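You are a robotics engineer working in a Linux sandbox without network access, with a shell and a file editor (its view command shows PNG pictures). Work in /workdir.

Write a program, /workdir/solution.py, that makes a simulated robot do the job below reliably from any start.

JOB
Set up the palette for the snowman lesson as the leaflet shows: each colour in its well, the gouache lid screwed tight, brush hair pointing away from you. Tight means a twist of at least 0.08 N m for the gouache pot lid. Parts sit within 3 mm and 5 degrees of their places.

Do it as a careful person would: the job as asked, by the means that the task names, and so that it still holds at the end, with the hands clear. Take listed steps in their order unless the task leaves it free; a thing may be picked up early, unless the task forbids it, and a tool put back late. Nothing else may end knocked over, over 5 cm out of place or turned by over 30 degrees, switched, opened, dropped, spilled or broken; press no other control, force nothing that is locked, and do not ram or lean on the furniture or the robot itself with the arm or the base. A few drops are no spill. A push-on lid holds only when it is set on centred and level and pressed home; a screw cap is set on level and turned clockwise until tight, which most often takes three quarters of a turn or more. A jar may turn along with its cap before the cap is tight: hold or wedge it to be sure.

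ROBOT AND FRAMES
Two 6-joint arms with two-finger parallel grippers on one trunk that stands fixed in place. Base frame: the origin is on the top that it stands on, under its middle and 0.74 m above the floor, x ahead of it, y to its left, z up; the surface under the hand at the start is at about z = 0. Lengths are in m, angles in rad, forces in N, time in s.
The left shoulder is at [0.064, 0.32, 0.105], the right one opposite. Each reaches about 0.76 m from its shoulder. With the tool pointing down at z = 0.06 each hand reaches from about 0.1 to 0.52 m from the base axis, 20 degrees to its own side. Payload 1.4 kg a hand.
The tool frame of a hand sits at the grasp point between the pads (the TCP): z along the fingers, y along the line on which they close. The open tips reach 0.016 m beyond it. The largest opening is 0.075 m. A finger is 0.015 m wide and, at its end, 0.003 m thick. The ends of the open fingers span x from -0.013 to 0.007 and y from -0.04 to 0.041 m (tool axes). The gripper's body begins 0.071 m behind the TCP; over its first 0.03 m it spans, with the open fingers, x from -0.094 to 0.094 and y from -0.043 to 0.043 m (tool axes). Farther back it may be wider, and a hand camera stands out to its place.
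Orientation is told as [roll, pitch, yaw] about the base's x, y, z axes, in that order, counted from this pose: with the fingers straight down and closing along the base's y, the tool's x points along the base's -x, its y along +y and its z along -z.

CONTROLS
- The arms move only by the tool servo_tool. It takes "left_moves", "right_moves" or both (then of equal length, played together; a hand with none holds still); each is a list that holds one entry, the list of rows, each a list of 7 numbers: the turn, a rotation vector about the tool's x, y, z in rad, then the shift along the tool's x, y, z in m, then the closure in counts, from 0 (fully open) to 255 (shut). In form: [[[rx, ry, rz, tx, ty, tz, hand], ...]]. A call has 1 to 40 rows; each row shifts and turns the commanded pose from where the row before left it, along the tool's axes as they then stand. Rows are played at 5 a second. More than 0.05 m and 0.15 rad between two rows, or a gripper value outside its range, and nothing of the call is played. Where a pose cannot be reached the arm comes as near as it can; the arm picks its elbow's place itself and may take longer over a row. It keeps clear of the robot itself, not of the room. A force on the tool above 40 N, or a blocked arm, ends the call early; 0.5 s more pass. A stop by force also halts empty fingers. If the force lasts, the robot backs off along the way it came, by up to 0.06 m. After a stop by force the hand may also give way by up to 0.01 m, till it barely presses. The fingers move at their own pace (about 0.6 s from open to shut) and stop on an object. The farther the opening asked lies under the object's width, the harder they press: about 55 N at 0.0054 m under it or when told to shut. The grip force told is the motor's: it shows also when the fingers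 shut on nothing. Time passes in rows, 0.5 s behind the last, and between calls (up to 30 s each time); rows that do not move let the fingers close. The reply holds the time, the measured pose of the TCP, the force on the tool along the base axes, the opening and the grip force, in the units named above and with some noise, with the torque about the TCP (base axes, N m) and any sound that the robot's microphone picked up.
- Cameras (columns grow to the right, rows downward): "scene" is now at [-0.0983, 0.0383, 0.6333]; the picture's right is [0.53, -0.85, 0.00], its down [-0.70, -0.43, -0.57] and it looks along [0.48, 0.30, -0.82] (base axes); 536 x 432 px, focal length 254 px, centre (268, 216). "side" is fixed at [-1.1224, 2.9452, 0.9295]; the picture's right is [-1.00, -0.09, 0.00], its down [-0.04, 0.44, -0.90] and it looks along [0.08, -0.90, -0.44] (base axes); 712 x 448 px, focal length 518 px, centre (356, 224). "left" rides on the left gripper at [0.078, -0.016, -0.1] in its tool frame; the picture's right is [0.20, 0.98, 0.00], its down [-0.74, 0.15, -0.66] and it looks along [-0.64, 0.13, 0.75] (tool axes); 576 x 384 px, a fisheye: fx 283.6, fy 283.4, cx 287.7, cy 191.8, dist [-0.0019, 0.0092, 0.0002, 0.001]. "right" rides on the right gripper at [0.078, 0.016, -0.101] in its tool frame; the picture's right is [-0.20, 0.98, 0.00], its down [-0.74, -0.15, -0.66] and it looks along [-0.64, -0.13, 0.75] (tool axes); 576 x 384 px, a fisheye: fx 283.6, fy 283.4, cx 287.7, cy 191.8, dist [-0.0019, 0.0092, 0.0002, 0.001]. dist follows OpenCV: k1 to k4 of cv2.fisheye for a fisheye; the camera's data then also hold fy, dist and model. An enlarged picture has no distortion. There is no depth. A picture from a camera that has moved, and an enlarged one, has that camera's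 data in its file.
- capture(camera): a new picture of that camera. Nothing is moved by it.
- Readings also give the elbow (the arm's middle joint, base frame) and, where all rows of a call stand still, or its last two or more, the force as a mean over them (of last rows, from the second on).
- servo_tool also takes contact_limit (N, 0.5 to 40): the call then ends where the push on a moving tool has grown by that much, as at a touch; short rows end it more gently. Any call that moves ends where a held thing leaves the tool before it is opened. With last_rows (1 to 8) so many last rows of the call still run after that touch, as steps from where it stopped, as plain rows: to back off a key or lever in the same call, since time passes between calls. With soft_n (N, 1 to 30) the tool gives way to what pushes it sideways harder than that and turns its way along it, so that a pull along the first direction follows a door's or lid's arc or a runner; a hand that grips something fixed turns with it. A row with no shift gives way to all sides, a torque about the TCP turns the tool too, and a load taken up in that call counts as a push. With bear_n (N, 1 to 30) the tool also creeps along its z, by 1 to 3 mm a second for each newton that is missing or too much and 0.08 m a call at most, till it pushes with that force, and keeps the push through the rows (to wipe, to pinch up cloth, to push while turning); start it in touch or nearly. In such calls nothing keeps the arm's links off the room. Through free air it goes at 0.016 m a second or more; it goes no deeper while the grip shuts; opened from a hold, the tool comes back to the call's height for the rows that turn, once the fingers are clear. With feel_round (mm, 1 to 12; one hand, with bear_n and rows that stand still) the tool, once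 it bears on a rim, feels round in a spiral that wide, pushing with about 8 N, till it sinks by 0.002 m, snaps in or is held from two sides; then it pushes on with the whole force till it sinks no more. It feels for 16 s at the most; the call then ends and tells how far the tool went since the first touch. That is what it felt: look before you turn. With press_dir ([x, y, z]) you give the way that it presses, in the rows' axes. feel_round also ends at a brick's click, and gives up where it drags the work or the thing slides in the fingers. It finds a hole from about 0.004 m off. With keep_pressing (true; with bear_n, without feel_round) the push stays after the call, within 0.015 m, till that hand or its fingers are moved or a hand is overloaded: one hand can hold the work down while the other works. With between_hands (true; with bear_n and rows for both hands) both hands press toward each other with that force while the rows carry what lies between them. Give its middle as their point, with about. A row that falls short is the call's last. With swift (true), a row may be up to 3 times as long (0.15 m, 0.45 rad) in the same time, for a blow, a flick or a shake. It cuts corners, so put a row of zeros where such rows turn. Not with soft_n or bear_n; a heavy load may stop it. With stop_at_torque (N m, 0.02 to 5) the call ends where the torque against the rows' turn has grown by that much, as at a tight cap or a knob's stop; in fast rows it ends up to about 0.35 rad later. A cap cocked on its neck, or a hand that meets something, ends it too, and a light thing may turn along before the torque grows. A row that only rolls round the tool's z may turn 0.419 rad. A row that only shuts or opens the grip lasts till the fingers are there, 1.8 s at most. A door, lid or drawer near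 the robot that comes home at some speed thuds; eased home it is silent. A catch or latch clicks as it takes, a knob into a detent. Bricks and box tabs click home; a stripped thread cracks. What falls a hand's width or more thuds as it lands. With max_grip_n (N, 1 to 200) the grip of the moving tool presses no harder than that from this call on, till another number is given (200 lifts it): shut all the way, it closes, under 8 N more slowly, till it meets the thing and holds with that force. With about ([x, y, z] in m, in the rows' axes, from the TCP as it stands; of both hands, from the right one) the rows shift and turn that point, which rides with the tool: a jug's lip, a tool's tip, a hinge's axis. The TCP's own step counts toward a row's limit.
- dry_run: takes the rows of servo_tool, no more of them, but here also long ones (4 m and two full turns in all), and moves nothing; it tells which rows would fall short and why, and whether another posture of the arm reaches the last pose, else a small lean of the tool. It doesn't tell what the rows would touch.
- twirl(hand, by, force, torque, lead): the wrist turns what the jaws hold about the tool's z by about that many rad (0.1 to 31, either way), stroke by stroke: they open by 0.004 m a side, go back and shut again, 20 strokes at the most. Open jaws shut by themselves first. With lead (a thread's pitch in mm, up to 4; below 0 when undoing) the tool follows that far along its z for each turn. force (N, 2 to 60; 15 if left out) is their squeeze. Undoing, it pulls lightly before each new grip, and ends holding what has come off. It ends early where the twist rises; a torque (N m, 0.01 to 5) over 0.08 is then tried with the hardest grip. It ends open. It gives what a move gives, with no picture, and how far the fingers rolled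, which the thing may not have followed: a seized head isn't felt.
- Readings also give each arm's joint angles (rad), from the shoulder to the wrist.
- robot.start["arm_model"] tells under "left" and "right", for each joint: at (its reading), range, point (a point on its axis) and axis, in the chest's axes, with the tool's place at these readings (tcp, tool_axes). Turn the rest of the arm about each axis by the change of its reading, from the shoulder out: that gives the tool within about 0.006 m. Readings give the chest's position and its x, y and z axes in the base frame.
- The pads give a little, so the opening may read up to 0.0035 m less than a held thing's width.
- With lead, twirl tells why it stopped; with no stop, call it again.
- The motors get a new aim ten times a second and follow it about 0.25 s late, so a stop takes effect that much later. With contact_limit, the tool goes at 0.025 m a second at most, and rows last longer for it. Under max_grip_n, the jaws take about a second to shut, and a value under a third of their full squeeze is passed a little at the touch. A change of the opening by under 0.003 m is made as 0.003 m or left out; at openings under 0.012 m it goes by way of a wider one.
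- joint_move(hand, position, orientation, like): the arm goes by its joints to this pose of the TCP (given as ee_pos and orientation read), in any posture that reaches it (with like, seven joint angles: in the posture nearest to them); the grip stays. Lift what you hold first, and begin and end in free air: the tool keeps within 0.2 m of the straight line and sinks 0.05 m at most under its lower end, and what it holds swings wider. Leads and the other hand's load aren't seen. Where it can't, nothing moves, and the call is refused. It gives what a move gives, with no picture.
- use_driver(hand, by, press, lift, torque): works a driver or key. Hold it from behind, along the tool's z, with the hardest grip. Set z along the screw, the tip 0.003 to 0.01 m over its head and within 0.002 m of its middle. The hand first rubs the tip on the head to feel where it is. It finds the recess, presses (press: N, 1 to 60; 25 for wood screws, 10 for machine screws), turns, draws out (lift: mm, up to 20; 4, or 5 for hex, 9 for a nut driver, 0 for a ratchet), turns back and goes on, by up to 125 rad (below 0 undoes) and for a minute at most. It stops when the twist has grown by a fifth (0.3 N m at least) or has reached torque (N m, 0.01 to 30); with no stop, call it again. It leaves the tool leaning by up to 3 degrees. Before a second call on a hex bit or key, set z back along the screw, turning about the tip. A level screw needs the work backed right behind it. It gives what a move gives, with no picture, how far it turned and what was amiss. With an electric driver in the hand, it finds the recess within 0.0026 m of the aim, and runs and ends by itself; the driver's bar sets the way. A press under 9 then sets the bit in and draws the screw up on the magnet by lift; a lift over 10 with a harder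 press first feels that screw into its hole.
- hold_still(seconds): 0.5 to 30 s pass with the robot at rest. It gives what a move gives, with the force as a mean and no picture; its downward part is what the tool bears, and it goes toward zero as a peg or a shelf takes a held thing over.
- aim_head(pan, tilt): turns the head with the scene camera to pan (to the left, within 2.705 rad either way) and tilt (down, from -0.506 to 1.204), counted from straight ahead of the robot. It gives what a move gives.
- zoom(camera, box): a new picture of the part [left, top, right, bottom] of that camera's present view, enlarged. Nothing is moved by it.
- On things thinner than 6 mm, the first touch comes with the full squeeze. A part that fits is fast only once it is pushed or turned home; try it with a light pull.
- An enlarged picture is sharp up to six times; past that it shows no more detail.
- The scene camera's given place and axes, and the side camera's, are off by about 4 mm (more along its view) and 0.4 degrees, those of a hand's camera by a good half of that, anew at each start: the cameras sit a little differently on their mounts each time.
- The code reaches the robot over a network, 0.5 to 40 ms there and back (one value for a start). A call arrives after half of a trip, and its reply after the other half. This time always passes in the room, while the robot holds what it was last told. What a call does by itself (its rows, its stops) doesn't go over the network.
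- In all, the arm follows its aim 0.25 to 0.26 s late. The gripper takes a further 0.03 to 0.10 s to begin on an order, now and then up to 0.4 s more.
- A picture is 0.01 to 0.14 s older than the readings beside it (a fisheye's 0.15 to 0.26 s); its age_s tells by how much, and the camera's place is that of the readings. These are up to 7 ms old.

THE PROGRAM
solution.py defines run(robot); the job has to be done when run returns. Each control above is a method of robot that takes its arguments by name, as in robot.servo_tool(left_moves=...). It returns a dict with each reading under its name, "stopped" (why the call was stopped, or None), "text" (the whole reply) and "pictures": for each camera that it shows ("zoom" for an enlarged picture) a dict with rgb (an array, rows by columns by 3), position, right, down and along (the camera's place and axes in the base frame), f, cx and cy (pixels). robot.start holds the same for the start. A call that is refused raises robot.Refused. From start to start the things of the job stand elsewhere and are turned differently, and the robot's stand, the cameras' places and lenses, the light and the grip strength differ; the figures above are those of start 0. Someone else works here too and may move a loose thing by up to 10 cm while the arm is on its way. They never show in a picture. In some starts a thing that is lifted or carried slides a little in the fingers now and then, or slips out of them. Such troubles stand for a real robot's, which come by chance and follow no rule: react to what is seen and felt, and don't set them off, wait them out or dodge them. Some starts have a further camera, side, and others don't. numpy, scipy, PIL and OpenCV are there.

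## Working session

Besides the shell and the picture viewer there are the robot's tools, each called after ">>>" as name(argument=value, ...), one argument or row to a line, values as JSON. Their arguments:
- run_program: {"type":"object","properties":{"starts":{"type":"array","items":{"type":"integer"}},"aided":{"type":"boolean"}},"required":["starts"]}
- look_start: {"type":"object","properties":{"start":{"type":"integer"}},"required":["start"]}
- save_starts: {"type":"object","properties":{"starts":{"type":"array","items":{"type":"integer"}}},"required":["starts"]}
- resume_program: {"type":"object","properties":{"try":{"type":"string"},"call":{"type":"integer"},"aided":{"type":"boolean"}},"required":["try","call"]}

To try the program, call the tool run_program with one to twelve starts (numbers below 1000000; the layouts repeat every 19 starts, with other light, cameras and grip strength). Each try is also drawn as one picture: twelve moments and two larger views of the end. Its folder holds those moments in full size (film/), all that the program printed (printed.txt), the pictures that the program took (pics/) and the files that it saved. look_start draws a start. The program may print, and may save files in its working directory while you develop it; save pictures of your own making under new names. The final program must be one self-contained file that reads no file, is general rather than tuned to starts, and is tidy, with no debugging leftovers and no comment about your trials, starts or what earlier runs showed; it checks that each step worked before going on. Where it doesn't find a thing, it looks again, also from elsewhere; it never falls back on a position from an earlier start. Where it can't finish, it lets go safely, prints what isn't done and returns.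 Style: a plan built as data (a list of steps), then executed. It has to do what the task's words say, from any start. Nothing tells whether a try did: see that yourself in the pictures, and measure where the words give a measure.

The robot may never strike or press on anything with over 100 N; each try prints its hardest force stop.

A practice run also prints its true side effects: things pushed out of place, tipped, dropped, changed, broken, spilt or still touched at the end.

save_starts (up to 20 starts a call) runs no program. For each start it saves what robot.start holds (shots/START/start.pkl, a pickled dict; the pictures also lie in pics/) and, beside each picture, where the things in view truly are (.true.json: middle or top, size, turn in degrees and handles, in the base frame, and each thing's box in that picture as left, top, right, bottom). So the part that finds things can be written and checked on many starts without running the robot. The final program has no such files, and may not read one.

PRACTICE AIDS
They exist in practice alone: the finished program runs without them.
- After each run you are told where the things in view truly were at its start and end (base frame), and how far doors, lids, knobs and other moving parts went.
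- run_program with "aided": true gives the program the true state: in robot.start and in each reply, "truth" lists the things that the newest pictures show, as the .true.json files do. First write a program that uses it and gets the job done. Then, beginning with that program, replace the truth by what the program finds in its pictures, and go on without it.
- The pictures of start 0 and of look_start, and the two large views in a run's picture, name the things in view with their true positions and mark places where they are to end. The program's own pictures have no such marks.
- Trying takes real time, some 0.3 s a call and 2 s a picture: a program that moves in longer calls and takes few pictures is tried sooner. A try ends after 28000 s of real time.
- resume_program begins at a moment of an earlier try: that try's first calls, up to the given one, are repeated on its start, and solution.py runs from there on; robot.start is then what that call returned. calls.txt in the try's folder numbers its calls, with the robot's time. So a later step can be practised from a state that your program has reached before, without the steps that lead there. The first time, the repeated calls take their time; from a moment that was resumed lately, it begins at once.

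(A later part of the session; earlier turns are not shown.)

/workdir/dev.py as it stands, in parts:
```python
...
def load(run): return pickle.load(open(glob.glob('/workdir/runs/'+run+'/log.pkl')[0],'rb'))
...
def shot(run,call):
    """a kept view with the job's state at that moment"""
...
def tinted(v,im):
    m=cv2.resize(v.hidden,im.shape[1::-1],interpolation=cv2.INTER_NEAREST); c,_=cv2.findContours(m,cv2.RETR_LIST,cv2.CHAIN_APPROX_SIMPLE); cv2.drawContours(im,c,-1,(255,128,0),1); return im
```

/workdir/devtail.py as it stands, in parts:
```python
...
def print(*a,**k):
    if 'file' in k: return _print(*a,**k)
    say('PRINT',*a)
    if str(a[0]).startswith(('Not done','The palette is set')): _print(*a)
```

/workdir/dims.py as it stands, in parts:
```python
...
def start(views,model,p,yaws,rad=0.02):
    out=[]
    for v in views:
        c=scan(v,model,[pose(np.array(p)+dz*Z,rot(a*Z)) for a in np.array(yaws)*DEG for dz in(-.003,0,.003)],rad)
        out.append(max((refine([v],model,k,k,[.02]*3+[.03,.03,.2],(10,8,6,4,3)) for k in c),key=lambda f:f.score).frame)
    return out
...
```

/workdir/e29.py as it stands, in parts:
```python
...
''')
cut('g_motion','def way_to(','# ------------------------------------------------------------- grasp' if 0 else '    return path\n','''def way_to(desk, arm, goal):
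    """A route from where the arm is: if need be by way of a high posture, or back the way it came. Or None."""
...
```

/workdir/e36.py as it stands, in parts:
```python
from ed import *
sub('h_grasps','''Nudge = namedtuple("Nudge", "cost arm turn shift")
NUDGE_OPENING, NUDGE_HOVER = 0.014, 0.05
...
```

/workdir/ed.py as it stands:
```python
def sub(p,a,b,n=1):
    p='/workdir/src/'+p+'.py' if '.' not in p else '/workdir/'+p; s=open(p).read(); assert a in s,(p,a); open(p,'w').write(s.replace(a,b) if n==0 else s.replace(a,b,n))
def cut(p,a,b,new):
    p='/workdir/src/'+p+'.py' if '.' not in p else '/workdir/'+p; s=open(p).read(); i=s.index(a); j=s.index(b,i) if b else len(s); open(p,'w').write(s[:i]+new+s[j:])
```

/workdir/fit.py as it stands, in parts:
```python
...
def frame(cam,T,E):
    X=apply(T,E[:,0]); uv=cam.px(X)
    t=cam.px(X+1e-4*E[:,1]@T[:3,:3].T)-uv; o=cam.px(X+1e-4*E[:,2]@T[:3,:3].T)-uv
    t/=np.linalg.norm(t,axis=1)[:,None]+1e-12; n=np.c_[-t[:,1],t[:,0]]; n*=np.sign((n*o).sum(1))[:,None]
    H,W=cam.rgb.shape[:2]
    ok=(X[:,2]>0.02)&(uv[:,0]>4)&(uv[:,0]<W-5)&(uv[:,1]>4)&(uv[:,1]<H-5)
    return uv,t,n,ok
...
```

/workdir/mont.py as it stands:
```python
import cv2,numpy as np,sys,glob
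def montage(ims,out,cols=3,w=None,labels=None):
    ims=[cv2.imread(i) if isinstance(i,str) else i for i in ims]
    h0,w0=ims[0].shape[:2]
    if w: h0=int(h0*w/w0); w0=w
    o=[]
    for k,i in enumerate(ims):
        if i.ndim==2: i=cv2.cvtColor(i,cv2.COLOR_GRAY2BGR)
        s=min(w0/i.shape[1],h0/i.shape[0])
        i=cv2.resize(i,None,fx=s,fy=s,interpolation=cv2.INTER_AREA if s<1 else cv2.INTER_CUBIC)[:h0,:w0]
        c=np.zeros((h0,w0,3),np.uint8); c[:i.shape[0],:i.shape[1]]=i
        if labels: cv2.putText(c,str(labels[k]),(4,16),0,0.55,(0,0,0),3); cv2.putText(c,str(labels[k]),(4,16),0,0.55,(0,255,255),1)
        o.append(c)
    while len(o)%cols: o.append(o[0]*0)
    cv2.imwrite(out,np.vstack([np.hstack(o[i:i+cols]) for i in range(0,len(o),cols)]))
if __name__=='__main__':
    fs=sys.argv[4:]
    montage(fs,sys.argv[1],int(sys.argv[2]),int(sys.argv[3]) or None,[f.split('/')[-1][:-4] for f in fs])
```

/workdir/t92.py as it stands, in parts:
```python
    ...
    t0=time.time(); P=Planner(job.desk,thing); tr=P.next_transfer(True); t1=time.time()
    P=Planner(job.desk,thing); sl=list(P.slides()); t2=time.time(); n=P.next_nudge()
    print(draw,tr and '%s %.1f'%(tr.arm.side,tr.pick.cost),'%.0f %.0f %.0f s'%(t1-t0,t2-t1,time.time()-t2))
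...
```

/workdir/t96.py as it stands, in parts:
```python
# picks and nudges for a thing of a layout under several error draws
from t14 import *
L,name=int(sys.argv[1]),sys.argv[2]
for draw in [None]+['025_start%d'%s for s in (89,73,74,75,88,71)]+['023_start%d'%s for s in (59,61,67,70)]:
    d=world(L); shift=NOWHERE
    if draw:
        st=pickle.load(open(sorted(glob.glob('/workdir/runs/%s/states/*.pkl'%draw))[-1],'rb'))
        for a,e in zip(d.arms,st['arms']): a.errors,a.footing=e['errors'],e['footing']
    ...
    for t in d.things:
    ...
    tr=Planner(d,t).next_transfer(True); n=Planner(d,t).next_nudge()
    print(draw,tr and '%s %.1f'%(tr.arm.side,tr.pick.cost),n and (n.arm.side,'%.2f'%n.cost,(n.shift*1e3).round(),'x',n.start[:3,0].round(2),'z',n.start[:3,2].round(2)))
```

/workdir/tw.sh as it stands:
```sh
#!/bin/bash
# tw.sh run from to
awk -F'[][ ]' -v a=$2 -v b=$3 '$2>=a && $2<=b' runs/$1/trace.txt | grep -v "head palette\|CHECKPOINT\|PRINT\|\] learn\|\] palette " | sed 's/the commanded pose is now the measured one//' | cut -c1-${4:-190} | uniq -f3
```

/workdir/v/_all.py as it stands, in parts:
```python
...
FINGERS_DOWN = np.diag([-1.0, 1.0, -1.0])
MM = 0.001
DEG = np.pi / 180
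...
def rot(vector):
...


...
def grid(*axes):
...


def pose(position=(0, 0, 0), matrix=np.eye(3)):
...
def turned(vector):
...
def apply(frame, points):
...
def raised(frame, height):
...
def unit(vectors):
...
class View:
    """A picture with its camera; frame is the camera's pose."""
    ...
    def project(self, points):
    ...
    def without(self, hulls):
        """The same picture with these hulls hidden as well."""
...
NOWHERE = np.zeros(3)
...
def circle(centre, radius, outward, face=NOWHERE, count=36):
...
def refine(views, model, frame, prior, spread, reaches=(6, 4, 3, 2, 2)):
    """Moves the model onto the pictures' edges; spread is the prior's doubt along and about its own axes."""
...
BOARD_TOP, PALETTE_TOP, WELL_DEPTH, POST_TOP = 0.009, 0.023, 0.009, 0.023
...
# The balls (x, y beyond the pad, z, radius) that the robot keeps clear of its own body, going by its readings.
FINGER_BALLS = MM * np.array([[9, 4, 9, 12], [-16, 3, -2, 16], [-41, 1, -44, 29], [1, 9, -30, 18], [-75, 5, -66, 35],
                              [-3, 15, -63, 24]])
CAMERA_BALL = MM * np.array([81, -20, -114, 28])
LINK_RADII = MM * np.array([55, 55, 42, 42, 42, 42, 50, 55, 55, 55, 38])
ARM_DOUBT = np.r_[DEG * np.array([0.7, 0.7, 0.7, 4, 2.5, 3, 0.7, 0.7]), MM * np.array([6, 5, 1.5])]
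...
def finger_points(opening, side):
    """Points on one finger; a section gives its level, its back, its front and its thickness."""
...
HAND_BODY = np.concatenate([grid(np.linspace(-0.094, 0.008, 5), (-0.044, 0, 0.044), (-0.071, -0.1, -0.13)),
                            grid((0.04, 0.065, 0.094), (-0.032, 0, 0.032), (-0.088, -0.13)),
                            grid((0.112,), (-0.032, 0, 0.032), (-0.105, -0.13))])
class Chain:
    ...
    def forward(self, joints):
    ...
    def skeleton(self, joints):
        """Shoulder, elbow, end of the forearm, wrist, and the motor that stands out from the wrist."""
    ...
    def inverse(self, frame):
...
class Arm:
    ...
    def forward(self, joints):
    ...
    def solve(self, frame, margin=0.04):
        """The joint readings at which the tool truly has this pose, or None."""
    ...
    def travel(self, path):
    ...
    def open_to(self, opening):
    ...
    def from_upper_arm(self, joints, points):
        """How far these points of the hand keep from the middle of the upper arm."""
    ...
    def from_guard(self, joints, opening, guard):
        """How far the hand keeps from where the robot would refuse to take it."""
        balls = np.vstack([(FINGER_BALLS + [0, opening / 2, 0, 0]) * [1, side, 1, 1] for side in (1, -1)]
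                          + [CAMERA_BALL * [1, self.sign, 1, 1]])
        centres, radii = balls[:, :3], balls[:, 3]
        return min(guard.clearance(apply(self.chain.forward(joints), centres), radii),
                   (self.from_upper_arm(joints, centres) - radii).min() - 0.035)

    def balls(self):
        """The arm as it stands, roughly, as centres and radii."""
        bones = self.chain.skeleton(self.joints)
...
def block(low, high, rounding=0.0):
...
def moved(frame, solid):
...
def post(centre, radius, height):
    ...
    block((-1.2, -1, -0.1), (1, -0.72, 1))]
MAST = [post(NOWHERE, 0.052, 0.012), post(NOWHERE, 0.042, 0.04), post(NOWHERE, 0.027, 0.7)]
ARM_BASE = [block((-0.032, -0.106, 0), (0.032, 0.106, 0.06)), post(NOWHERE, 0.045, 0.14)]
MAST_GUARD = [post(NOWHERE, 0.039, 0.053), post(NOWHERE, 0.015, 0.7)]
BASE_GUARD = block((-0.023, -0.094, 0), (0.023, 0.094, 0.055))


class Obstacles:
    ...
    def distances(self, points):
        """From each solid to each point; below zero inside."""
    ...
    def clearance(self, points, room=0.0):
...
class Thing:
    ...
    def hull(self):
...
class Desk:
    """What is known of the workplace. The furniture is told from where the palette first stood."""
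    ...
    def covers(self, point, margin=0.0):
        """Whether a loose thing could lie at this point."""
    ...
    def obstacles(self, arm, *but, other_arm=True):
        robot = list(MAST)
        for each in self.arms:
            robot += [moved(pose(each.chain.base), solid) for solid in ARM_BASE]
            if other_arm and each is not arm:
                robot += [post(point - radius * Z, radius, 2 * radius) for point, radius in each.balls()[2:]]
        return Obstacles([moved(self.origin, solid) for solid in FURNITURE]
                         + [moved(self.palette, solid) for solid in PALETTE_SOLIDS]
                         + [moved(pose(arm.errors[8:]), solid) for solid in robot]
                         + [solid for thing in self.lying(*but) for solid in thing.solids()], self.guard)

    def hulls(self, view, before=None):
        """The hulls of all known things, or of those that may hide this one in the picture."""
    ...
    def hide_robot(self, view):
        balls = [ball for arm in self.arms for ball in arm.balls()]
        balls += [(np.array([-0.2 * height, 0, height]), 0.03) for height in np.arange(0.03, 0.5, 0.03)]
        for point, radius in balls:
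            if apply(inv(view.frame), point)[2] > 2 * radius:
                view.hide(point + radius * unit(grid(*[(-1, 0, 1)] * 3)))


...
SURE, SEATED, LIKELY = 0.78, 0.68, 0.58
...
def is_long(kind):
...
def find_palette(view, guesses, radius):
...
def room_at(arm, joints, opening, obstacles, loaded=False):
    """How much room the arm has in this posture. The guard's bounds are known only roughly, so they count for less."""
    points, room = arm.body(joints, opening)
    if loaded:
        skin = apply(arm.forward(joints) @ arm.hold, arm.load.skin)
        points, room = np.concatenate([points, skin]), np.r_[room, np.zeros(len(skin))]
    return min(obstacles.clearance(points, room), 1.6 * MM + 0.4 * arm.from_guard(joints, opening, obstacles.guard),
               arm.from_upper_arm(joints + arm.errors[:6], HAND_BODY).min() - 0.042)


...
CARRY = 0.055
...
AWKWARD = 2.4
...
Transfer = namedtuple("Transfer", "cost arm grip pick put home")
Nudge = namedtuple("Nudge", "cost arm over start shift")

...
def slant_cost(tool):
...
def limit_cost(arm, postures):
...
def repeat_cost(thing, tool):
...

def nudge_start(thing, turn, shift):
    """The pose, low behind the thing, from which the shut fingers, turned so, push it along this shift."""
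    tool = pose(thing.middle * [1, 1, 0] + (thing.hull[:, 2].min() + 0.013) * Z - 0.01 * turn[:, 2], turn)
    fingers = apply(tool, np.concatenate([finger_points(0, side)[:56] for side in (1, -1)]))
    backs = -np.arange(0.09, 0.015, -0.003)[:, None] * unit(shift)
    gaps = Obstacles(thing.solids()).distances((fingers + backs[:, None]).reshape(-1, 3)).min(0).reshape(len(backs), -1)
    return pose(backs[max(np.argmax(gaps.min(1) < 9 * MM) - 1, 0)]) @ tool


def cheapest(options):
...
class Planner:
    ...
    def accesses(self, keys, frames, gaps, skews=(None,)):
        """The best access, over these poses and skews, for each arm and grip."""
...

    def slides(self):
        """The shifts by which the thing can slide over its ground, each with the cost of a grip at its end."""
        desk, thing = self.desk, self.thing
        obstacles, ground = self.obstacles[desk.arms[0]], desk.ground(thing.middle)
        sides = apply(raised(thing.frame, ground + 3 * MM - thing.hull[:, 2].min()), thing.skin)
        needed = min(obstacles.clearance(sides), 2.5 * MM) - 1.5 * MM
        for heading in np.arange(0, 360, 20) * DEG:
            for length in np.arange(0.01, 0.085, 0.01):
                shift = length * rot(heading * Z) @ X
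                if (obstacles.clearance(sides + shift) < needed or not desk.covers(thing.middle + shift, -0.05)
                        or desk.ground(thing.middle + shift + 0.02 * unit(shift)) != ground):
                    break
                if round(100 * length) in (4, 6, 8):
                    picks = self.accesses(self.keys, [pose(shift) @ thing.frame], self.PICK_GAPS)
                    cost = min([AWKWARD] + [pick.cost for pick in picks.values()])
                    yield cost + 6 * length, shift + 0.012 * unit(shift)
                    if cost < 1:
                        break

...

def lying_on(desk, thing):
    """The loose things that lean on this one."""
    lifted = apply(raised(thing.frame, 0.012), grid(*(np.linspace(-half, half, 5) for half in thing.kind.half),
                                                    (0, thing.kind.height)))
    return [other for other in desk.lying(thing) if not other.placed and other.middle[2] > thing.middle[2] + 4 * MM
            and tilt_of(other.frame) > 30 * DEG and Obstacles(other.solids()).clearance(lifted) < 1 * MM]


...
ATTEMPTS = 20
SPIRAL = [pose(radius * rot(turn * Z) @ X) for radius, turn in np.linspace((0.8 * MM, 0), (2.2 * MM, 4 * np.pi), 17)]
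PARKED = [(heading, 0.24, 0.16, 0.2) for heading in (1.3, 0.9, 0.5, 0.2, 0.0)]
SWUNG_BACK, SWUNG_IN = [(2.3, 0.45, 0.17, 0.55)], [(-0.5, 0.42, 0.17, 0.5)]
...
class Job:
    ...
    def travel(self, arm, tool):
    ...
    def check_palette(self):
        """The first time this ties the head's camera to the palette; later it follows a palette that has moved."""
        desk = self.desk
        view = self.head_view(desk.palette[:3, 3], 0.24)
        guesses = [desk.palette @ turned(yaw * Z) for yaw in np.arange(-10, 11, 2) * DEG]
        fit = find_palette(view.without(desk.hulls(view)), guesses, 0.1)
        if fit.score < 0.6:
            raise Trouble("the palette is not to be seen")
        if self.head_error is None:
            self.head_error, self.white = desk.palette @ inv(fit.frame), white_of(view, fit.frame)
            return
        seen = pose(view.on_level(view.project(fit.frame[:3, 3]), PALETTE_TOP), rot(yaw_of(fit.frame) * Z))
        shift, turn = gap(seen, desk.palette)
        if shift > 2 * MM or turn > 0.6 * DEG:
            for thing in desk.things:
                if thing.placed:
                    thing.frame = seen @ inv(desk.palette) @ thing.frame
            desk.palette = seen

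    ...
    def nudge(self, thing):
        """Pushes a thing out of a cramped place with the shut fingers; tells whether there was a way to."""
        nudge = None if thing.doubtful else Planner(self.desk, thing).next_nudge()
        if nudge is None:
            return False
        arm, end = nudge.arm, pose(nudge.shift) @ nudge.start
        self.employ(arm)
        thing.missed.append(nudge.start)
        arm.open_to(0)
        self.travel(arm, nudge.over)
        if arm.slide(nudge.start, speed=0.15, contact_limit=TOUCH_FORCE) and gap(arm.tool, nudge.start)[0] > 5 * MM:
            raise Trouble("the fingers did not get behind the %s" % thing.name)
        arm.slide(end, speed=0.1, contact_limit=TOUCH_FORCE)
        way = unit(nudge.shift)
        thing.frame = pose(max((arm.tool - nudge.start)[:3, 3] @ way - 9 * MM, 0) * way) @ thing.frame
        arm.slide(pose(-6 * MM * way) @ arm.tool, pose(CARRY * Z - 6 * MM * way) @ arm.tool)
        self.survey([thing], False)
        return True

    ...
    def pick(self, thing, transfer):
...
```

```bash
cd /workdir; export OMP_NUM_THREADS=1; ls shots | head -30 | tr '\n' ' '; cat > t105.py <<'E'
from dev import *
ims=[]
for s in sorted(glob.glob('shots/*/start.pkl')):
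    st=pickle.load(open(s,'rb'))
    if 'side' not in st['pictures']: continue
    v=View(st['pictures']['side']); k=5
    im=cv2.resize(v.rgb[:,:,::-1],None,fx=k,fy=k,interpolation=cv2.INTER_CUBIC)
    for z in np.arange(0,0.7,0.05):
        for x,col in ((0,(0,255,0)),(0.024-0.305*z,(0,0,255))):
            cv2.circle(im,tuple(((v.project(np.array([x,0,z]))+.5)*k).astype(int)),2,col,-1)
    c=((v.project(np.array([0,0,.3]))+.5)*k).astype(int); 
    if v.frame[1,3]>1 or v.frame[1,3]<-1: ims.append(cv2.getRectSubPix(im,(500,760),(float(c[0]),float(c[1])))); print(s,v.frame[:3,3].round(2))
    if len(ims)==3: break
cv2.imwrite('v/a.png',np.hstack(ims))
E
python t105.py
```

```text
0 1 10 11 12 13 14 15 16 17 18 19 2 20 21 22 23 24 25 26 27 28 29 3 30 31 32 33 34 35 shots/0/start.pkl [-1.12  2.95  0.93]
shots/1/start.pkl [-0.83  2.69  0.74]
shots/10/start.pkl [-0.63  2.24  0.7 ]
```

View /workdir/v/a.png

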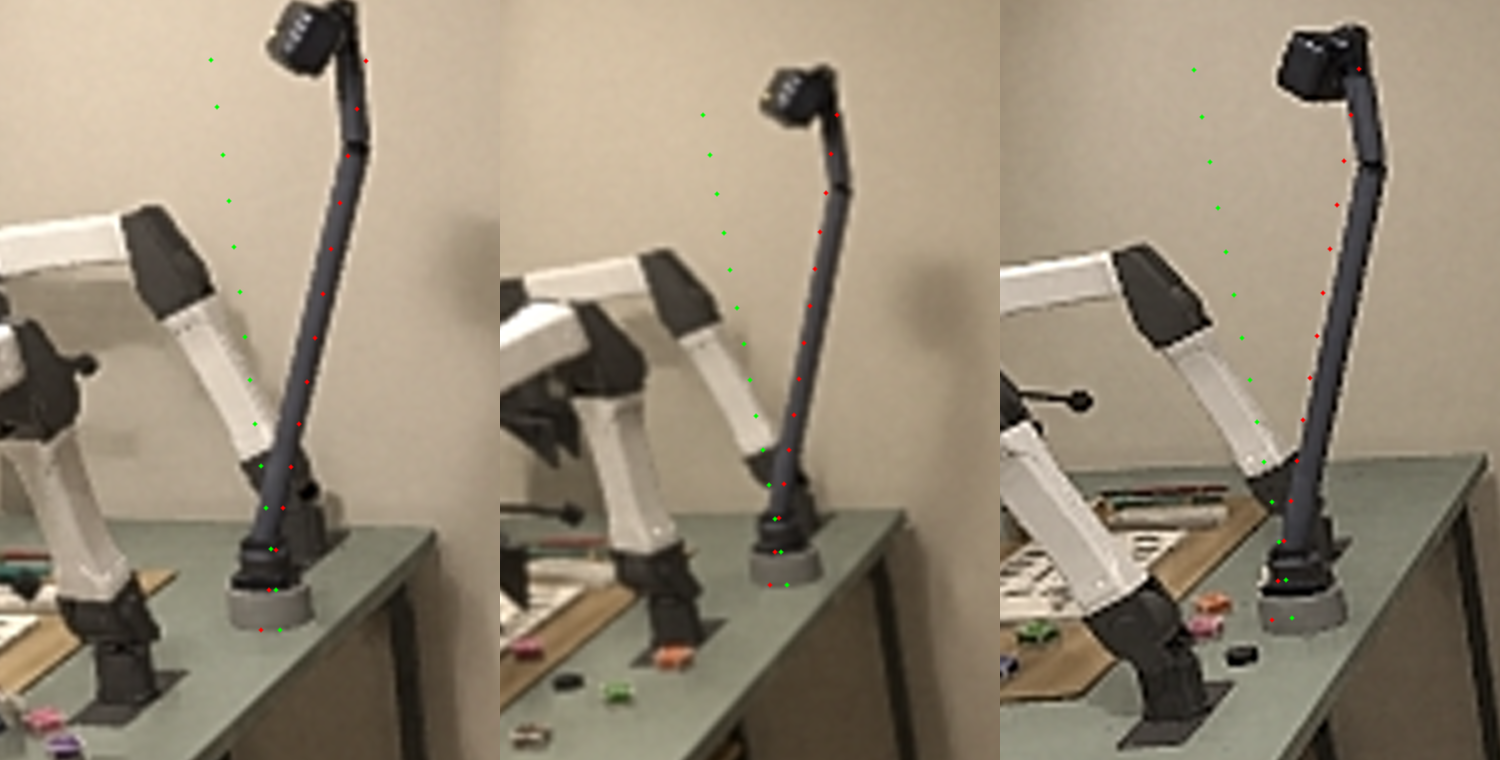

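```bash
cd /workdir; export OMP_NUM_THREADS=1; cat > t106.py <<'E'
from dev import *
class R: start=pickle.load(open('runs/028_start108/start.pkl','rb')); Refused=Exception
job=Job(R); desk=Desk(pose((.35,0,PALETTE_TOP)),[],job.arms)
S=pickle.load(open('v/guardset.pkl','rb'))
rows=[]
for run,c,side,q,w,ok,oj,ang in S:
    arm=job.arms[side=='right']; other=job.arms[side=='left']; sk=arm.chain.skeleton(q); T=arm.chain.forward(q)
    osk=other.chain.skeleton(oj); P=np.linspace(osk[0],osk[1],8)[2:]
    pts=np.r_[apply(T,np.r_[HAND_BODY]),sk[3:]]
    if not ok and norm(pts[:,None]-P,axis=2).min()<0.065: continue
    if ok and arm.from_guard(q,w,desk.guard)>0.03 and norm(sk[3,:2])>0.17: continue
    rows.append((ok,sk,T,w,arm.sign))
ok=np.array([r[0] for r in rows])>0; SK=np.array([r[1] for r in rows]); T=np.array([r[2] for r in rows]); W=np.array([r[3] for r in rows]); SG=np.array([r[4] for r in rows]); print(len(ok),(~ok).sum())
def solids(p):
    return [post(NOWHERE,p[0],p[1]),post(NOWHERE,p[2],p[3]),moved(pose(0.09*Z,rot(-p[4]*10*Y)),post(NOWHERE,p[5],0.5))]+[moved(pose(a.chain.base),block((-p[6],-p[7],0),(p[6],p[7],p[8]))) for a in job.arms]
def model(p):
    F=p[:24].reshape(6,4); C=p[24:28]; up=p[28]; on,rn,rw=p[29:32]; O=Obstacles(solids(p[32:]))
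    loc=np.concatenate([(F[None,:,:3]+W[:,None,None]/2*Y)*[1,s,1] for s in (1,-1)]+[(C[:3]*np.stack([SG*0+1,SG,SG*0+1],1))[:,None]],1)
    cen=np.einsum('nij,nkj->nki',T[:,:3,:3],loc)+T[:,None,:3,3]; rad=np.r_[F[:,3],F[:,3],C[3]]
    allc=np.concatenate([cen,(SK[:,3]+on*unit(SK[:,4]-SK[:,3]))[:,None],SK[:,3:4]],1)
    g=(O.distances(allc.reshape(-1,3)).min(0).reshape(len(T),-1)-np.r_[rad,rn,rw])
    off=cen-SK[:,:1]; bone=unit(SK[:,1]-SK[:,0])[:,None]; u=norm(off-np.maximum((off*bone).sum(2,keepdims=True),0)*bone,axis=2)-rad-up
    return np.concatenate([g,u],1)
p0=np.r_[FINGER_BALLS.ravel(),CAMERA_BALL,.035,.075,.033,.055,.039,.053,.03,.1,.033,.02,.023,.094,.055]
def res(p):
    g=model(p).min(1)*1e3; return np.r_[np.maximum(np.where(ok,-g,g)+1.5,0)/3,(p-p0)/0.006]
bins=[-100,-20,-12,-8,-4,0,4,8,12,20,30,500]
def show(p):
    G=model(p); g=G.min(1)*1e3; print('ok ',np.histogram(g[ok],bins)[0]); print('bad',np.histogram(g[~ok],bins)[0]); print('by',np.bincount(G.argmin(1)[~ok],minlength=28))
print(bins); show(p0)
p=least_squares(res,p0,loss='soft_l1',x_scale=0.003,diff_step=None,max_nfev=60).x; show(p)
print((p[:24].reshape(6,4)*1e3).round().astype(int).tolist(),(p[24:]*1e3).round())
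E
python t106.py | cut -c1-260
```

```text
5203 1313
[-100, -20, -12, -8, -4, 0, 4, 8, 12, 20, 30, 500]
ok  [  0   7 132 299 337 378 401 314 547 543 932]
bad [ 36 278 281 199 218 205  61  12  13   2   8]
by [ 41  22  16   6 208   0  41  26   6   4 272   0 117  45   1  21   7  39  13  66  12  12   4  33   9  54  12 226]
ok  [   0    1    7   36  173  586  526  363  438  593 1167]
bad [  0  45 166 372 519 178  19   2   1   7   4]
by [ 32  26  27  11 199   0  36  25   9  14 266   0 114  45   6  16   6  45  21  60  14  12   4  45   7  39  15 219]
[[4, 1, 9, 11], [-29, 9, 12, 4], [-40, -2, -45, 29], [13, 6, -34, 15], [-79, 9, -63, 24], [-5, 10, -63, 25]] [  80.  -19. -117.   23.   42.   71.   35.   55.   47.   51.   28.   94.   32.   18.   24.  104.   58.]
```

```bash
cd /workdir; export OMP_NUM_THREADS=1; cp -r src v/src_run028; cat > e39.py <<'E'
from ed import *
sub('d_arm','''FINGER_BALLS = MM * np.array([[9, 4, 9, 12], [-16, 3, -2, 16], [-41, 1, -44, 29], [1, 9, -30, 18], [-75, 5, -66, 35],
                              [-3, 15, -63, 24]])
CAMERA_BALL = MM * np.array([81, -20, -114, 28])
''','''FINGER_BALLS = MM * np.array([[4, 1, 9, 11], [-29, 9, 12, 4], [-40, -2, -45, 29], [13, 6, -34, 15], [-79, 9, -63, 24],
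                              [-5, 10, -63, 25]])
CAMERA_BALL = MM * np.array([80, -19, -117, 23])
''')
sub('d_arm','''        centres, radii = balls[:, :3], balls[:, 3]
        return min(guard.clearance(apply(self.chain.forward(joints), centres), radii),
                   (self.from_upper_arm(joints, centres) - radii).min() - 0.035)
''','''        centres, radii = balls[:, :3], balls[:, 3]
        wrist, motor = self.chain.skeleton(joints)[3:]
        points = np.vstack([apply(self.chain.forward(joints), centres), wrist, wrist + 0.071 * unit(motor - wrist)])
        return min(guard.clearance(points, np.r_[radii, 0.055, 0.035]),
                   (self.from_upper_arm(joints, centres) - radii).min() - 0.042)
''')
sub('e_desk','''MAST = [post(NOWHERE, 0.052, 0.012), post(NOWHERE, 0.042, 0.04), post(NOWHERE, 0.027, 0.7)]
''','''NECK = pose(0.09 * Z, rot(-0.32 * Y))
MAST = [post(NOWHERE, 0.052, 0.012), post(NOWHERE, 0.045, 0.045), post(NOWHERE, 0.033, 0.1),
        moved(NECK, post(NOWHERE, 0.023, 0.5))]
''')
sub('e_desk','''MAST_GUARD = [post(NOWHERE, 0.039, 0.053), post(NOWHERE, 0.015, 0.7)]
BASE_GUARD = block((-0.023, -0.094, 0), (0.023, 0.094, 0.055))
''','''MAST_GUARD = [post(NOWHERE, 0.047, 0.051), post(NOWHERE, 0.028, 0.094), moved(NECK, post(NOWHERE, 0.018, 0.5))]
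BASE_GUARD = block((-0.024, -0.104, 0), (0.024, 0.104, 0.058))
''')
sub('e_desk','''        balls += [(np.array([-0.2 * height, 0, height]), 0.03) for height in np.arange(0.03, 0.5, 0.03)]
''','''        balls += [(height * Z, 0.03) for height in (0.03, 0.06)] + [
            (apply(NECK, height * Z), 0.025) for height in np.arange(0, 0.4, 0.03)]
''')
E
python e39.py; cat > t107.py <<'E'
from dev import *
class R: start=pickle.load(open('runs/028_start108/start.pkl','rb')); Refused=Exception
job=Job(R); desk=Desk(pose((.35,0,PALETTE_TOP)),[],job.arms)
data=pickle.load(open('v/turns.pkl','rb')); G=[];H=[]
for d in data:
    arm=job.arms[d[2]=='right']; tool=pose(d[7],Rotation.from_euler('xyz',d[8]).as_matrix()@FINGERS_DOWN); q=arm.chain.inverse(tool)
    if q is None or d[5]>1.5 and d[6]<-1.5 and not d[-1]: continue
    (G if d[-1] else H).append(arm.from_guard(q,d[4],desk.guard)*1e3)
bins=[-100,-8,-4,-2,0,2,4,6,8,10,12,16,20,30,500]; print(bins); print('stops',np.histogram(G,bins)[0]); print('free ',np.histogram(H,bins)[0])
v,job=shot('028_start108',345); ims=[]
for c in (340,341,342):
    v,job=shot('028_start108',c); v.hidden[:]=0; job.desk.hide_robot(v); ims.append(tinted(v,v.rgb[:,:,::-1].copy()))
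cv2.imwrite('v/a.png',np.hstack(ims))
E
python t107.py
```

```text
[-100, -8, -4, -2, 0, 2, 4, 6, 8, 10, 12, 16, 20, 30, 500]
stops [ 7 16 10 10 20 18 15  4  3  1  0  0  0  1]
free  [    1    10    17    25    39    30    34    58    63    78   128   187   376 10403]
```

View /workdir/v/a.png

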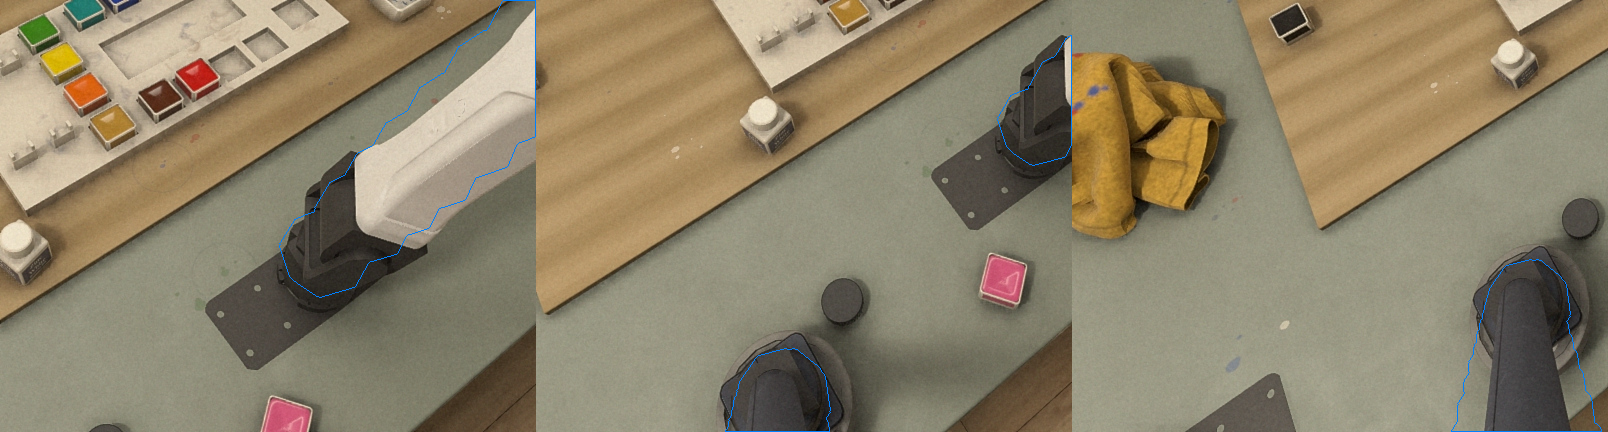

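```bash
cd /workdir; export OMP_NUM_THREADS=1; cat > e40.py <<'E'
from ed import *
sub('g_motion','1.6 * MM + 0.4 * arm.from_guard(joints, opening, obstacles.guard)','0.6 * arm.from_guard(joints, opening, obstacles.guard)')
sub('e_desk','post(NOWHERE, 0.033, 0.1)','post(NOWHERE, 0.036, 0.1)')
sub('e_desk','''            if other_arm and each is not arm:
                robot += [post(point - radius * Z, radius, 2 * radius) for point, radius in each.balls()[2:]]
''','''            if other_arm and each is not arm:
                robot += [post(point - radius * Z, radius, 2 * radius) for point, radius in each.balls()[2:]]
            elif each is not arm:
                robot.append(post(each.chain.base, 0.035, 0.36))
''')
sub('i_job','PARKED = [(heading, 0.24, 0.16, 0.2) for heading in (1.3, 0.9, 0.5, 0.2, 0.0)]','PARKED = [(1.3, 0.3, 0.16, 0.2)] + [(heading, 0.24, 0.16, 0.2) for heading in (1.3, 0.9, 0.5, 0.2, 0.0)]')
sub('h_grasps','Nudge = namedtuple("Nudge", "cost arm over start shift")','Nudge = namedtuple("Nudge", "cost arm opening over start shift")')
sub('h_grasps','''def nudge_start(thing, turn, shift):
    """The pose, low behind the thing, from which the shut fingers, turned so, push it along this shift."""''','''def nudge_start(thing, turn, opening, shift):
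    """The pose, low behind the thing, from which the fingers, turned so, push it along this shift."""''')
sub('h_grasps','finger_points(0, side)[:56]','finger_points(opening, side)[:56]')
cut('h_grasps','    def slides(self):','def lying_on','''    def ease_at(self, shift):
        """The mean cost of the best few grips if the thing came to lie so far off, turned a little either way."""
        costs = []
        for yaw in (-20 * DEG, 20 * DEG):
            frame = pose(shift + self.thing.middle, rot(yaw * Z)) @ pose(-self.thing.middle) @ self.thing.frame
            picks = self.accesses(self.keys, [frame], self.PICK_GAPS).values()
            costs += sorted([AWKWARD] * 4 + [pick.cost for pick in picks])[:4]
        return np.mean(costs)

    def slides(self):
        """The shifts by which the thing can slide over its ground."""
        desk, thing = self.desk, self.thing
        obstacles, ground = self.obstacles[desk.arms[0]], desk.ground(thing.middle)
        sides = apply(raised(thing.frame, ground + 3 * MM - thing.hull[:, 2].min()), thing.skin)
        needed = min(obstacles.clearance(sides), 2.5 * MM) - 1.5 * MM
        for heading in np.arange(0, 360, 15) * DEG:
            for length in np.arange(0.01, 0.085, 0.01):
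                shift = length * rot(heading * Z) @ X
                if (obstacles.clearance(sides + shift) < needed or not desk.covers(thing.middle + shift, -0.05)
                        or desk.ground(thing.middle + shift + 0.02 * unit(shift)) != ground):
                    break
                if round(100 * length) in (4, 6, 8):
                    yield shift

    def nudge_by(self, arm, opening, start, shift):
        """How well this arm's fingers push the thing by the shift from this start; or None."""
        over, postures, room = raised(start, CARRY), [], np.inf
        for step in (start, pose(shift / 2) @ start, pose(shift) @ start, over):
            postures.append(arm.solve(step))
            room = -1 if postures[-1] is None else min(room, room_at(arm, postures[-1], opening, self.obstacles[arm]))
            if room < 1 * MM:
                return None
        cost = 0.3 * slant_cost(start) + limit_cost(arm, postures) + repeat_cost(self.thing, start)
        return Nudge(cost + 3 * max(0, 1 - room / (6 * MM)) + 0.6 * (opening == 0), arm, opening, over, start, shift)

    def nudges(self, shift):
        """The ways to push the thing: with shut fingers, or with the two side by side, which keeps it on course."""
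        leans = range(-36, 37, 18)
        for spin, roll, pitch in DEG * grid(range(0, 360, 30), leans, leans):
            turn = rot((np.arctan2(shift[1], shift[0]) + spin) * Z) @ rot(pitch * Y) @ rot(roll * X) @ FINGERS_DOWN
            for opening in [0.0] + [0.5 * self.thing.kind.width] * bool(abs(turn[:, 1] @ unit(shift)) < 0.2):
                start = nudge_start(self.thing, turn, opening, shift)
                for arm in self.desk.arms:
                    yield self.nudge_by(arm, opening, start, shift + 0.012 * unit(shift))

    def next_nudge(self):
        """The best push that gets a small thing out of a cramped place, or None."""
        thing = self.thing
        if is_long(thing.kind) or self.desk.ground(thing.middle) == PALETTE_TOP or any(
                pick.cost < 1.5 for pick in self.picks(False).values()):
            return None
        options = [(cheapest(self.nudges(shift)), shift) for shift in self.slides()]
        return cheapest(nudge._replace(cost=nudge.cost + self.ease_at(shift) + 6 * norm(shift))
                        for nudge, shift in options if nudge)


''')
sub('i_job','''with the shut fingers; tells''','''with the fingertips; tells''')
sub('i_job','''        arm.open_to(0)
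        self.travel(arm, nudge.over)''','''        arm.open_to(nudge.opening)
        self.travel(arm, nudge.over)''')
sub('i_job','''        guesses = [desk.palette @ turned(yaw * Z) for yaw in np.arange(-10, 11, 2) * DEG]
        fit = find_palette(view.without(desk.hulls(view)), guesses, 0.1)
''','''        clear = view.without(desk.hulls(view))
        fit = refine([clear], palette_edges, desk.palette, desk.palette, np.repeat([1 * MM, 0.2 * DEG], 3), (3, 2, 2))
        if self.head_error is None or fit.score < SURE:
            other = find_palette(clear, [desk.palette @ turned(yaw * Z) for yaw in np.arange(-10, 11, 2) * DEG], 0.1)
            fit = other if self.head_error is None or other.score > fit.score + 0.1 else fit
''')
E
python e40.py; sed -i 's/(n.shift\*1e3).round(),/(n.shift*1e3).round(),"open %.0f"%(n.opening*1e3),/' t96.py; time python t96.py 13 "rose pan" | cut -c1-200
```

```text
None right 0.0 None
025_start89 right 0.0 None
025_start73 right 0.3 None
025_start74 right 0.2 None
025_start75 right 0.0 None
025_start88 right 0.3 None
025_start71 right 0.0 None
023_start59 right 0.0 None
023_start61 right 0.2 None
023_start67 right 0.0 None
023_start70 right 0.0 None
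real	0m2.061s
user	0m2.007s
sys	0m0.048s
```

```bash
cd /workdir; export OMP_NUM_THREADS=1; cat t14.py; sed -i 's/(n.shift\*1e3).round(),/(n.shift*1e3).round(),"open %.0f"%(n.opening*1e3),/; s/sl=list(P.slides()); //' t92.py; time python t92.py | cut -c1-200
```

```text
from dev import *
import pickle,time,sys
T=pickle.load(open('truth.pkl','rb'))
OFF={0:0,1:0,4:0,6:0,7:-.1,9:-.1,15:-.35,2:-.4,3:-.4,8:-.4,11:-.4,14:-.4,17:-.4,5:-.5,10:-.5,12:-.5,16:-.5,18:-.5,13:-.6}
class Fake:
    def __init__(s,start): s.start=start
NAMES=['leaf green','lemon','orange','ochre','turquoise','cobalt','violet','grey','sienna','red','rose','black']
def world(L):
    st=pickle.load(open('shots/%d/start.pkl'%L,'rb')); arms=[Arm(Fake(st),s) for s in('left','right')]
    P=pose((.35,.285+OFF[L],PALETTE_TOP)); th=[]
    def put(t,key,flip=0):
        x=[v for n,v in T[L].items() if key in n]
        if not x: return
        x=x[0]; R=rot(x['yaw']*DEG*Z); c=np.array(x['centre'])
        if x['tilt']>3:
            l=apply(inv(P),c); out=min([(abs(l[0]+.17),-X),(abs(l[0]-.17),X),(abs(l[1]-.45),Y)],key=lambda a:a[0])[1]
            R=rot(np.cross(Z,out)*x['tilt']*DEG)@R
        t.frame=pose(c-R[:,2]*t.kind.height/2,R)
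    for n,w in zip(NAMES,PAN_WELLS): t=Thing(n,PAN,(0,0,0),(*w,-.009)); put(t,n+' '); th.append(t)
    t=Thing('dish',DISH,(0,0,0),(*DISH_WELL,-.009),-np.pi/2); t.frame=pose((.3,.015+OFF[L],.009),rot(0*Z)); put(t,'dish'); th.append(t)
    t=Thing('pot',POT,(0,0,0),(*POT_WELL,-.009)); put(t,'pot'); th.append(t)
    t=Thing('dipper',DIPPER,(0,0,0),(*DIPPER_WELL,-.009)); put(t,'dipper'); th.append(t)
    t=Thing('teal',WASH_BRUSH,(0,0,0),(0,.171,.0155)); t.frame=pose((.35,-.075+OFF[L],.025)); th.append(t)
    t=Thing('redb',ROUND_BRUSH,(0,0,0),(0,.13,.014)); t.frame=pose((.35,-.13+OFF[L],.023)); th.append(t)
    return Desk(P,th,arms)
if __name__=='__main__':
  for L in map(int,sys.argv[1:]) if sys.argv[1:] else range(19):
    d=world(L); out=[]; t0=time.time()
    for t in d.things:
        if t.frame is None: out.append(t.name[:4]+':?'); continue
        o=''
        for k in range(3):
            p=Planner(d,t); tr=p.next_transfer(True)
            if tr is None: o+='NONE'; break
            sl=lambda a:np.arccos(-a.tool[2,2])/DEG
            o+='%s%.0f/%.0f'%(tr.arm.side[0],sl(tr.pick),sl(tr.put))+('*' if gap(tr.pick.tool,tr.pick.frame@tr.grip)[1]>.01 else '')+('!%.1f'%tr.pick.cost if tr.pick.cost>1.5 else '')
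            if tr.home: break
            t.frame=settled(d,t.kind,tr.put.frame); o+='~>' if tilt_of(tr.put.frame)>.1 else '>'
        out.append(t.name[:4]+':'+o)
        t.frame=d.palette@t.home
    print(L,OFF[L],' '.join(out),'%.0fs'%(time.time()-t0))
025_start89 None 6 0 32 s
     left 1.61 [89. 24.  0.] open 0 start [  11. -181.   22.] x [ 0.92  0.25 -0.31] z [-0.2  -0.37 -0.9 ] g [27, 15, 11, 13]
025_start73 None 6 0 33 s
     left 1.58 [89. 24.  0.] open 0 start [   6. -174.   22.] x [ 0.92  0.25 -0.31] z [-0.2  -0.37 -0.9 ] g [29, 19, 15, 17]
025_start74 left 1.8 7 0 34 s
     left 1.45 [89. 24.  0.] open 0 start [ -14. -179.   23.] x [-0.97 -0.26  0.  ] z [ 0.08 -0.3  -0.95] g [22, 11, 11, 20]
025_start75 None 6 0 35 s
     right 1.46 [-72.   0.   0.] open 0 start [  83. -168.   23.] x [-1.  0.  0.] z [-0.   -0.31 -0.95] g [12, 11, 10, 10]
025_start88 None 5 0 25 s
     left 5.65 [-70. -19.   0.] open 0 start [  74. -151.   21.] x [-0.92 -0.25  0.31] z [-0.09 -0.63 -0.77] g [23, 8, 4, 13]
025_start71 None 7 0 38 s
     right 1.29 [-89. -24.   0.] open 0 start [  92. -159.   23.] x [ 0.92 -0.25  0.31] z [ 0.3  -0.08 -0.95] g [16, 13, 12, 18]
023_start59 None 6 0 36 s
     left 1.51 [62. 36.  0.] open 0 start [  13. -191.   22.] x [ 0.82  0.48 -0.31] z [-0.1  -0.41 -0.9 ] g [24, 14, 11, 12]
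023_start61 None 6 0 40 s
     right 1.30 [89. 24.  0.] open 0 start [  14. -177.   23.] x [ 0.92 -0.25  0.31] z [ 0.3  -0.08 -0.95] g [13, 11, 10, 10]
023_start67 right 2.0 6 0 38 s
     left 1.92 [-89. -24.   0.] open 0 start [  70. -157.   23.] x [-0.97 -0.26  0.  ] z [ 0.08 -0.3  -0.95] g [19, 14, 9, 9]
023_start70 None 7 0 27 s
     left 1.58 [62. 36.  0.] open 0 start [  20. -185.   22.] x [ 0.82  0.48 -0.31] z [-0.1  -0.41 -0.9 ] g [19, 11, 10, 12]
real	6m39.638s
user	6m37.506s
sys	0m0.065s
```

```bash
cd /workdir; cat x8.py; cat build.py; grep CHECKPOINT runs/028_start108/trace.txt | sed -n 10,14p;  grep CHECKPOINT runs/028_start127/trace.txt | sed -n 10,14p; grep CHECKPOINT runs/025_start89/trace.txt | sed -n 11,13p
```

```text
RESUME=('025_start89',273)
"""build.py [dev]: writes solution.py"""
import sys,glob
src=''.join(open(f).read() for f in sorted(glob.glob('/workdir/src/*.py')))
if len(sys.argv)>1: src+='\n\n'+open('/workdir/devtail.py').read()+'\n'+(open(sys.argv[1]).read() if sys.argv[1]!='dev' else '')
open('/workdir/solution.py','w').write(src)
compile(src,'solution.py','exec'); print(len(src.splitlines()),'lines')
[290 498s 852] CHECKPOINT put the grey pan in its place
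[309 524s 893] CHECKPOINT put the sienna pan in its place
[328 549s 932] CHECKPOINT put the red pan in its place
[528 1403s 2641] CHECKPOINT put the rose pan in its place
[563 1497s 2783] CHECKPOINT put the black pan in its place
[247 419s 739] CHECKPOINT put the grey pan in its place
[266 445s 779] CHECKPOINT put the sienna pan in its place
[285 470s 819] CHECKPOINT put the red pan in its place
[341 630s 1185] CHECKPOINT put the rose pan in its place
[377 703s 1311] CHECKPOINT put the black pan in its place
[254 447s 735] CHECKPOINT put the sienna pan in its place
[273 473s 767] CHECKPOINT put the red pan in its place
[480 1295s 2142] CHECKPOINT put the rose pan in its place
```

```bash
cd /workdir; cat > x8.py <<'E'
RESUME=('028_start108',328)
_mp=make_plan
def make_plan(): return [s for s in _mp() if 'rose' in s.words]
PREPARATION=[]; ATTEMPTS=8
E
python build.py x8.py
```

```text
2439 lines
```

>>> resume_program(
  try="028_start108",
  call=328,
)

```text
start 108: the program ran to its end; ended at 662 s after 47 calls; force stops 0; side effects: none; picture: runs/029_start108/film.png
truly, at the start (base frame, m): ochre paint pan middle [0.419, 0.003, 0.02], turned -90.0 degrees; orange paint pan middle [0.363, -0.063, 0.02], turned -92.0 degrees; lemon paint pan middle [0.486, 0.071, 0.02], turned -87.0 degrees; leaf green paint pan middle [0.309, 0.004, 0.02], turned -124.0 degrees; turquoise paint pan middle [0.504, 0.123, 0.02], turned -98.0 degrees; cobalt paint pan middle [0.126, -0.152, 0.011], turned -131.0 degrees; violet paint pan middle [0.225, 0.03, 0.02], turned -160.0 degrees; grey paint pan middle [0.498, -0.001, 0.02], turned 85.0 degrees; sienna paint pan middle [0.301, 0.082, 0.02], turned 70.0 degrees; red paint pan middle [0.437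, -0.086, 0.02], turned -2.0 degrees; rose paint pan middle [0.042, -0.174, 0.011], turned -63.0 degrees; black paint pan middle [0.41, 0.087, 0.02], turned 3.0 degrees; mixing dish middle [0.3, -0.585, 0.02], turned 0.0 degrees; steel dipper middle [0.44, -0.618, 0.032], turned 85.0 degrees; square gouache pot middle [0.215, -0.098, 0.032], turned -74.0 degrees; teal wash brush middle [0.349, -0.675, 0.029], turned 0.0 degrees
truly, at the end (base frame, m): ochre paint pan middle [0.278, -0.23, 0.025], turned -90.0 degrees; orange paint pan middle [0.326, -0.23, 0.025], turned -180.0 degrees; lemon paint pan middle [0.375, -0.23, 0.025], turned 0.0 degrees; leaf green paint pan middle [0.422, -0.23, 0.025], turned -180.0 degrees; turquoise paint pan middle [0.423, -0.285, 0.025], turned -90.0 degrees; cobalt paint pan middle [0.421, -0.329, 0.025], turned 180.0 degrees; violet paint pan middle [0.422, -0.373, 0.025], turned 179.0 degrees; grey paint pan middle [0.422, -0.417, 0.025], turned -180.0 degrees; sienna paint pan middle [0.278, -0.285, 0.025], turned -1.0 degrees; red paint pan middle [0.278, -0.329, 0.025], turned 0.0 degrees; rose paint pan middle [0.278, -0.373, 0.025], turned -89.0 degrees; black paint pan middle [0.41, 0.087, 0.02], turned 3.0 degrees; mixing dish middle [0.3, -0.585, 0.02], turned 0.0 degrees; steel dipper middle [0.44, -0.618, 0.032], turned 85.0 degrees; square gouache pot middle [0.215, -0.098, 0.032], turned -74.0 degrees; teal wash brush middle [0.349, -0.675, 0.029], turned 0.0 degrees
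The palette is set up.
```

```bash
cd /workdir; bash tw.sh 029_start108 326 380 170; sed -i "s/028_start108',328/028_start127',285/" x8.py; python build.py x8.py
```

```text
[329 549s 716] plan rose pan None
[329 549s 745] nudge rose pan ('left', np.float64(1.44), array([89., 24.,  0.]), '(1.6 -177.5 23.7 | 156.6 24.6 -21.6)')
[332 593s 794]    miss [ 0.6 -0.3 -0.5] [-0.1 -0.2  0.3] F [-0.2, -0.1, -0.4]  
[333 599s 802]    miss [ 0.8 -0.7 -0.8] [ 0.1  0.1 -0.2] F [-0.8, 1.2, -0.3]  
[348 613s 826] surveyed; missing [] doubtful [] tilted []
[348 613s 826] nudged to (116.6 -162.4 2.5 | 1.1 1.6 -92.5)
[348 613s 827] plan rose pan right cost 0.0 slant 2/0 open 50 home True skew 0 to (278.2 -369.0 14.0 | 0.0 0.0 -89.7)
[351 625s 839] examine rose pan moved [ 0.2  1.1 -0.9] 1.4 deg tilt 0.5 z 1.6 score 0.90 
[354 630s 843]    miss [0.6 0.1 0.7] [-0.2  0.2 -0.1] F [0.1, 0.5, 0.1]  
[356 634s 847] picked rose pan w 33.3 16.5
[358 636s 852] load 0.57/0.74 change (tool axes) [-0.2 -0.3  1.1] [ 0.6 -0.2  0.5] y -0.1 w 33.3 
[361 639s 859]    miss [-1.1  1.2  0.2] [-0.1 -0.1  0.2] F [0.5, -0.1, -0.5]  
[362 639s 861] load 0.61/0.77 change (tool axes) [-0.1 -0.   0.2] [-0.1  0.2 -0. ] y -0.2 w 33.3 
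[363 641s 863]    miss [-0.4 -0.   0.8] [-0.1  0.1  0.1] F [-0.4, 0.3, 0.3]  
[364 644s 867]    miss [-0.2 -0.1  1.8] [-0.2  0.2  0.1] F [0.8, -0.1, 6.9]  
[368 647s 872] CONFIRMED rose pan 0.83 (0.3 0.6 1.0 | -0.6 -0.9 0.5) 
[368 647s 872] STEP put the rose pan in its place done
[373 655s 881] STEP look over the palette done
[373 655s 881] STEP put the rose pan in its place done
[375 662s 888] END
2439 lines
```

>>> resume_program(
  try="028_start127",
  call=285,
)

```text
start 127: the program ran to its end; ended at 585 s after 47 calls; force stops 0; side effects: none; picture: runs/030_start127/film.png
truly, at the start (base frame, m): ochre paint pan middle [0.419, 0.003, 0.02], turned -90.0 degrees; orange paint pan middle [0.363, -0.063, 0.02], turned -92.0 degrees; lemon paint pan middle [0.486, 0.071, 0.02], turned -87.0 degrees; leaf green paint pan middle [0.309, 0.004, 0.02], turned -124.0 degrees; turquoise paint pan middle [0.504, 0.123, 0.02], turned -98.0 degrees; cobalt paint pan middle [0.126, -0.152, 0.011], turned -131.0 degrees; violet paint pan middle [0.225, 0.03, 0.02], turned -160.0 degrees; grey paint pan middle [0.498, -0.001, 0.02], turned 85.0 degrees; sienna paint pan middle [0.301, 0.082, 0.02], turned 70.0 degrees; red paint pan middle [0.437, -0.086, 0.02], turned -2.0 degrees; rose paint pan middle [0.042, -0.174, 0.011], turned -63.0 degrees; black paint pan middle [0.41, 0.087, 0.02], turned 3.0 degrees; mixing dish middle [0.3, -0.585, 0.02], turned 0.0 degrees; steel dipper middle [0.44, -0.618, 0.032], turned 85.0 degrees; square gouache pot middle [0.215, -0.098, 0.032], turned -74.0 degrees; teal wash brush middle [0.349, -0.675, 0.029], turned 0.0 degrees
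truly, at the end (base frame, m): ochre paint pan middle [0.278, -0.23, 0.025], turned -91.0 degrees; orange paint pan middle [0.326, -0.23, 0.025], turned 180.0 degrees; lemon paint pan middle [0.374, -0.23, 0.025], turned -180.0 degrees; leaf green paint pan middle [0.423, -0.23, 0.025], turned 180.0 degrees; turquoise paint pan middle [0.422, -0.285, 0.025], turned 180.0 degrees; cobalt paint pan middle [0.422, -0.329, 0.025], turned -180.0 degrees; violet paint pan middle [0.422, -0.374, 0.025], turned -180.0 degrees; grey paint pan middle [0.422, -0.417, 0.025], turned 90.0 degrees; sienna paint pan middle [0.278, -0.285, 0.025], turned 0.0 degrees; red paint pan middle [0.278, -0.329, 0.025], turned 0.0 degrees; rose paint pan middle [0.278, -0.373, 0.025], turned -89.0 degrees; black paint pan middle [0.41, 0.087, 0.02], turned 3.0 degrees; mixing dish middle [0.3, -0.585, 0.02], turned 0.0 degrees; steel dipper middle [0.44, -0.618, 0.032], turned 85.0 degrees; square gouache pot middle [0.215, -0.098, 0.032], turned -74.0 degrees; teal wash brush middle [0.349, -0.675, 0.029], turned 0.0 degrees
The palette is set up.
```

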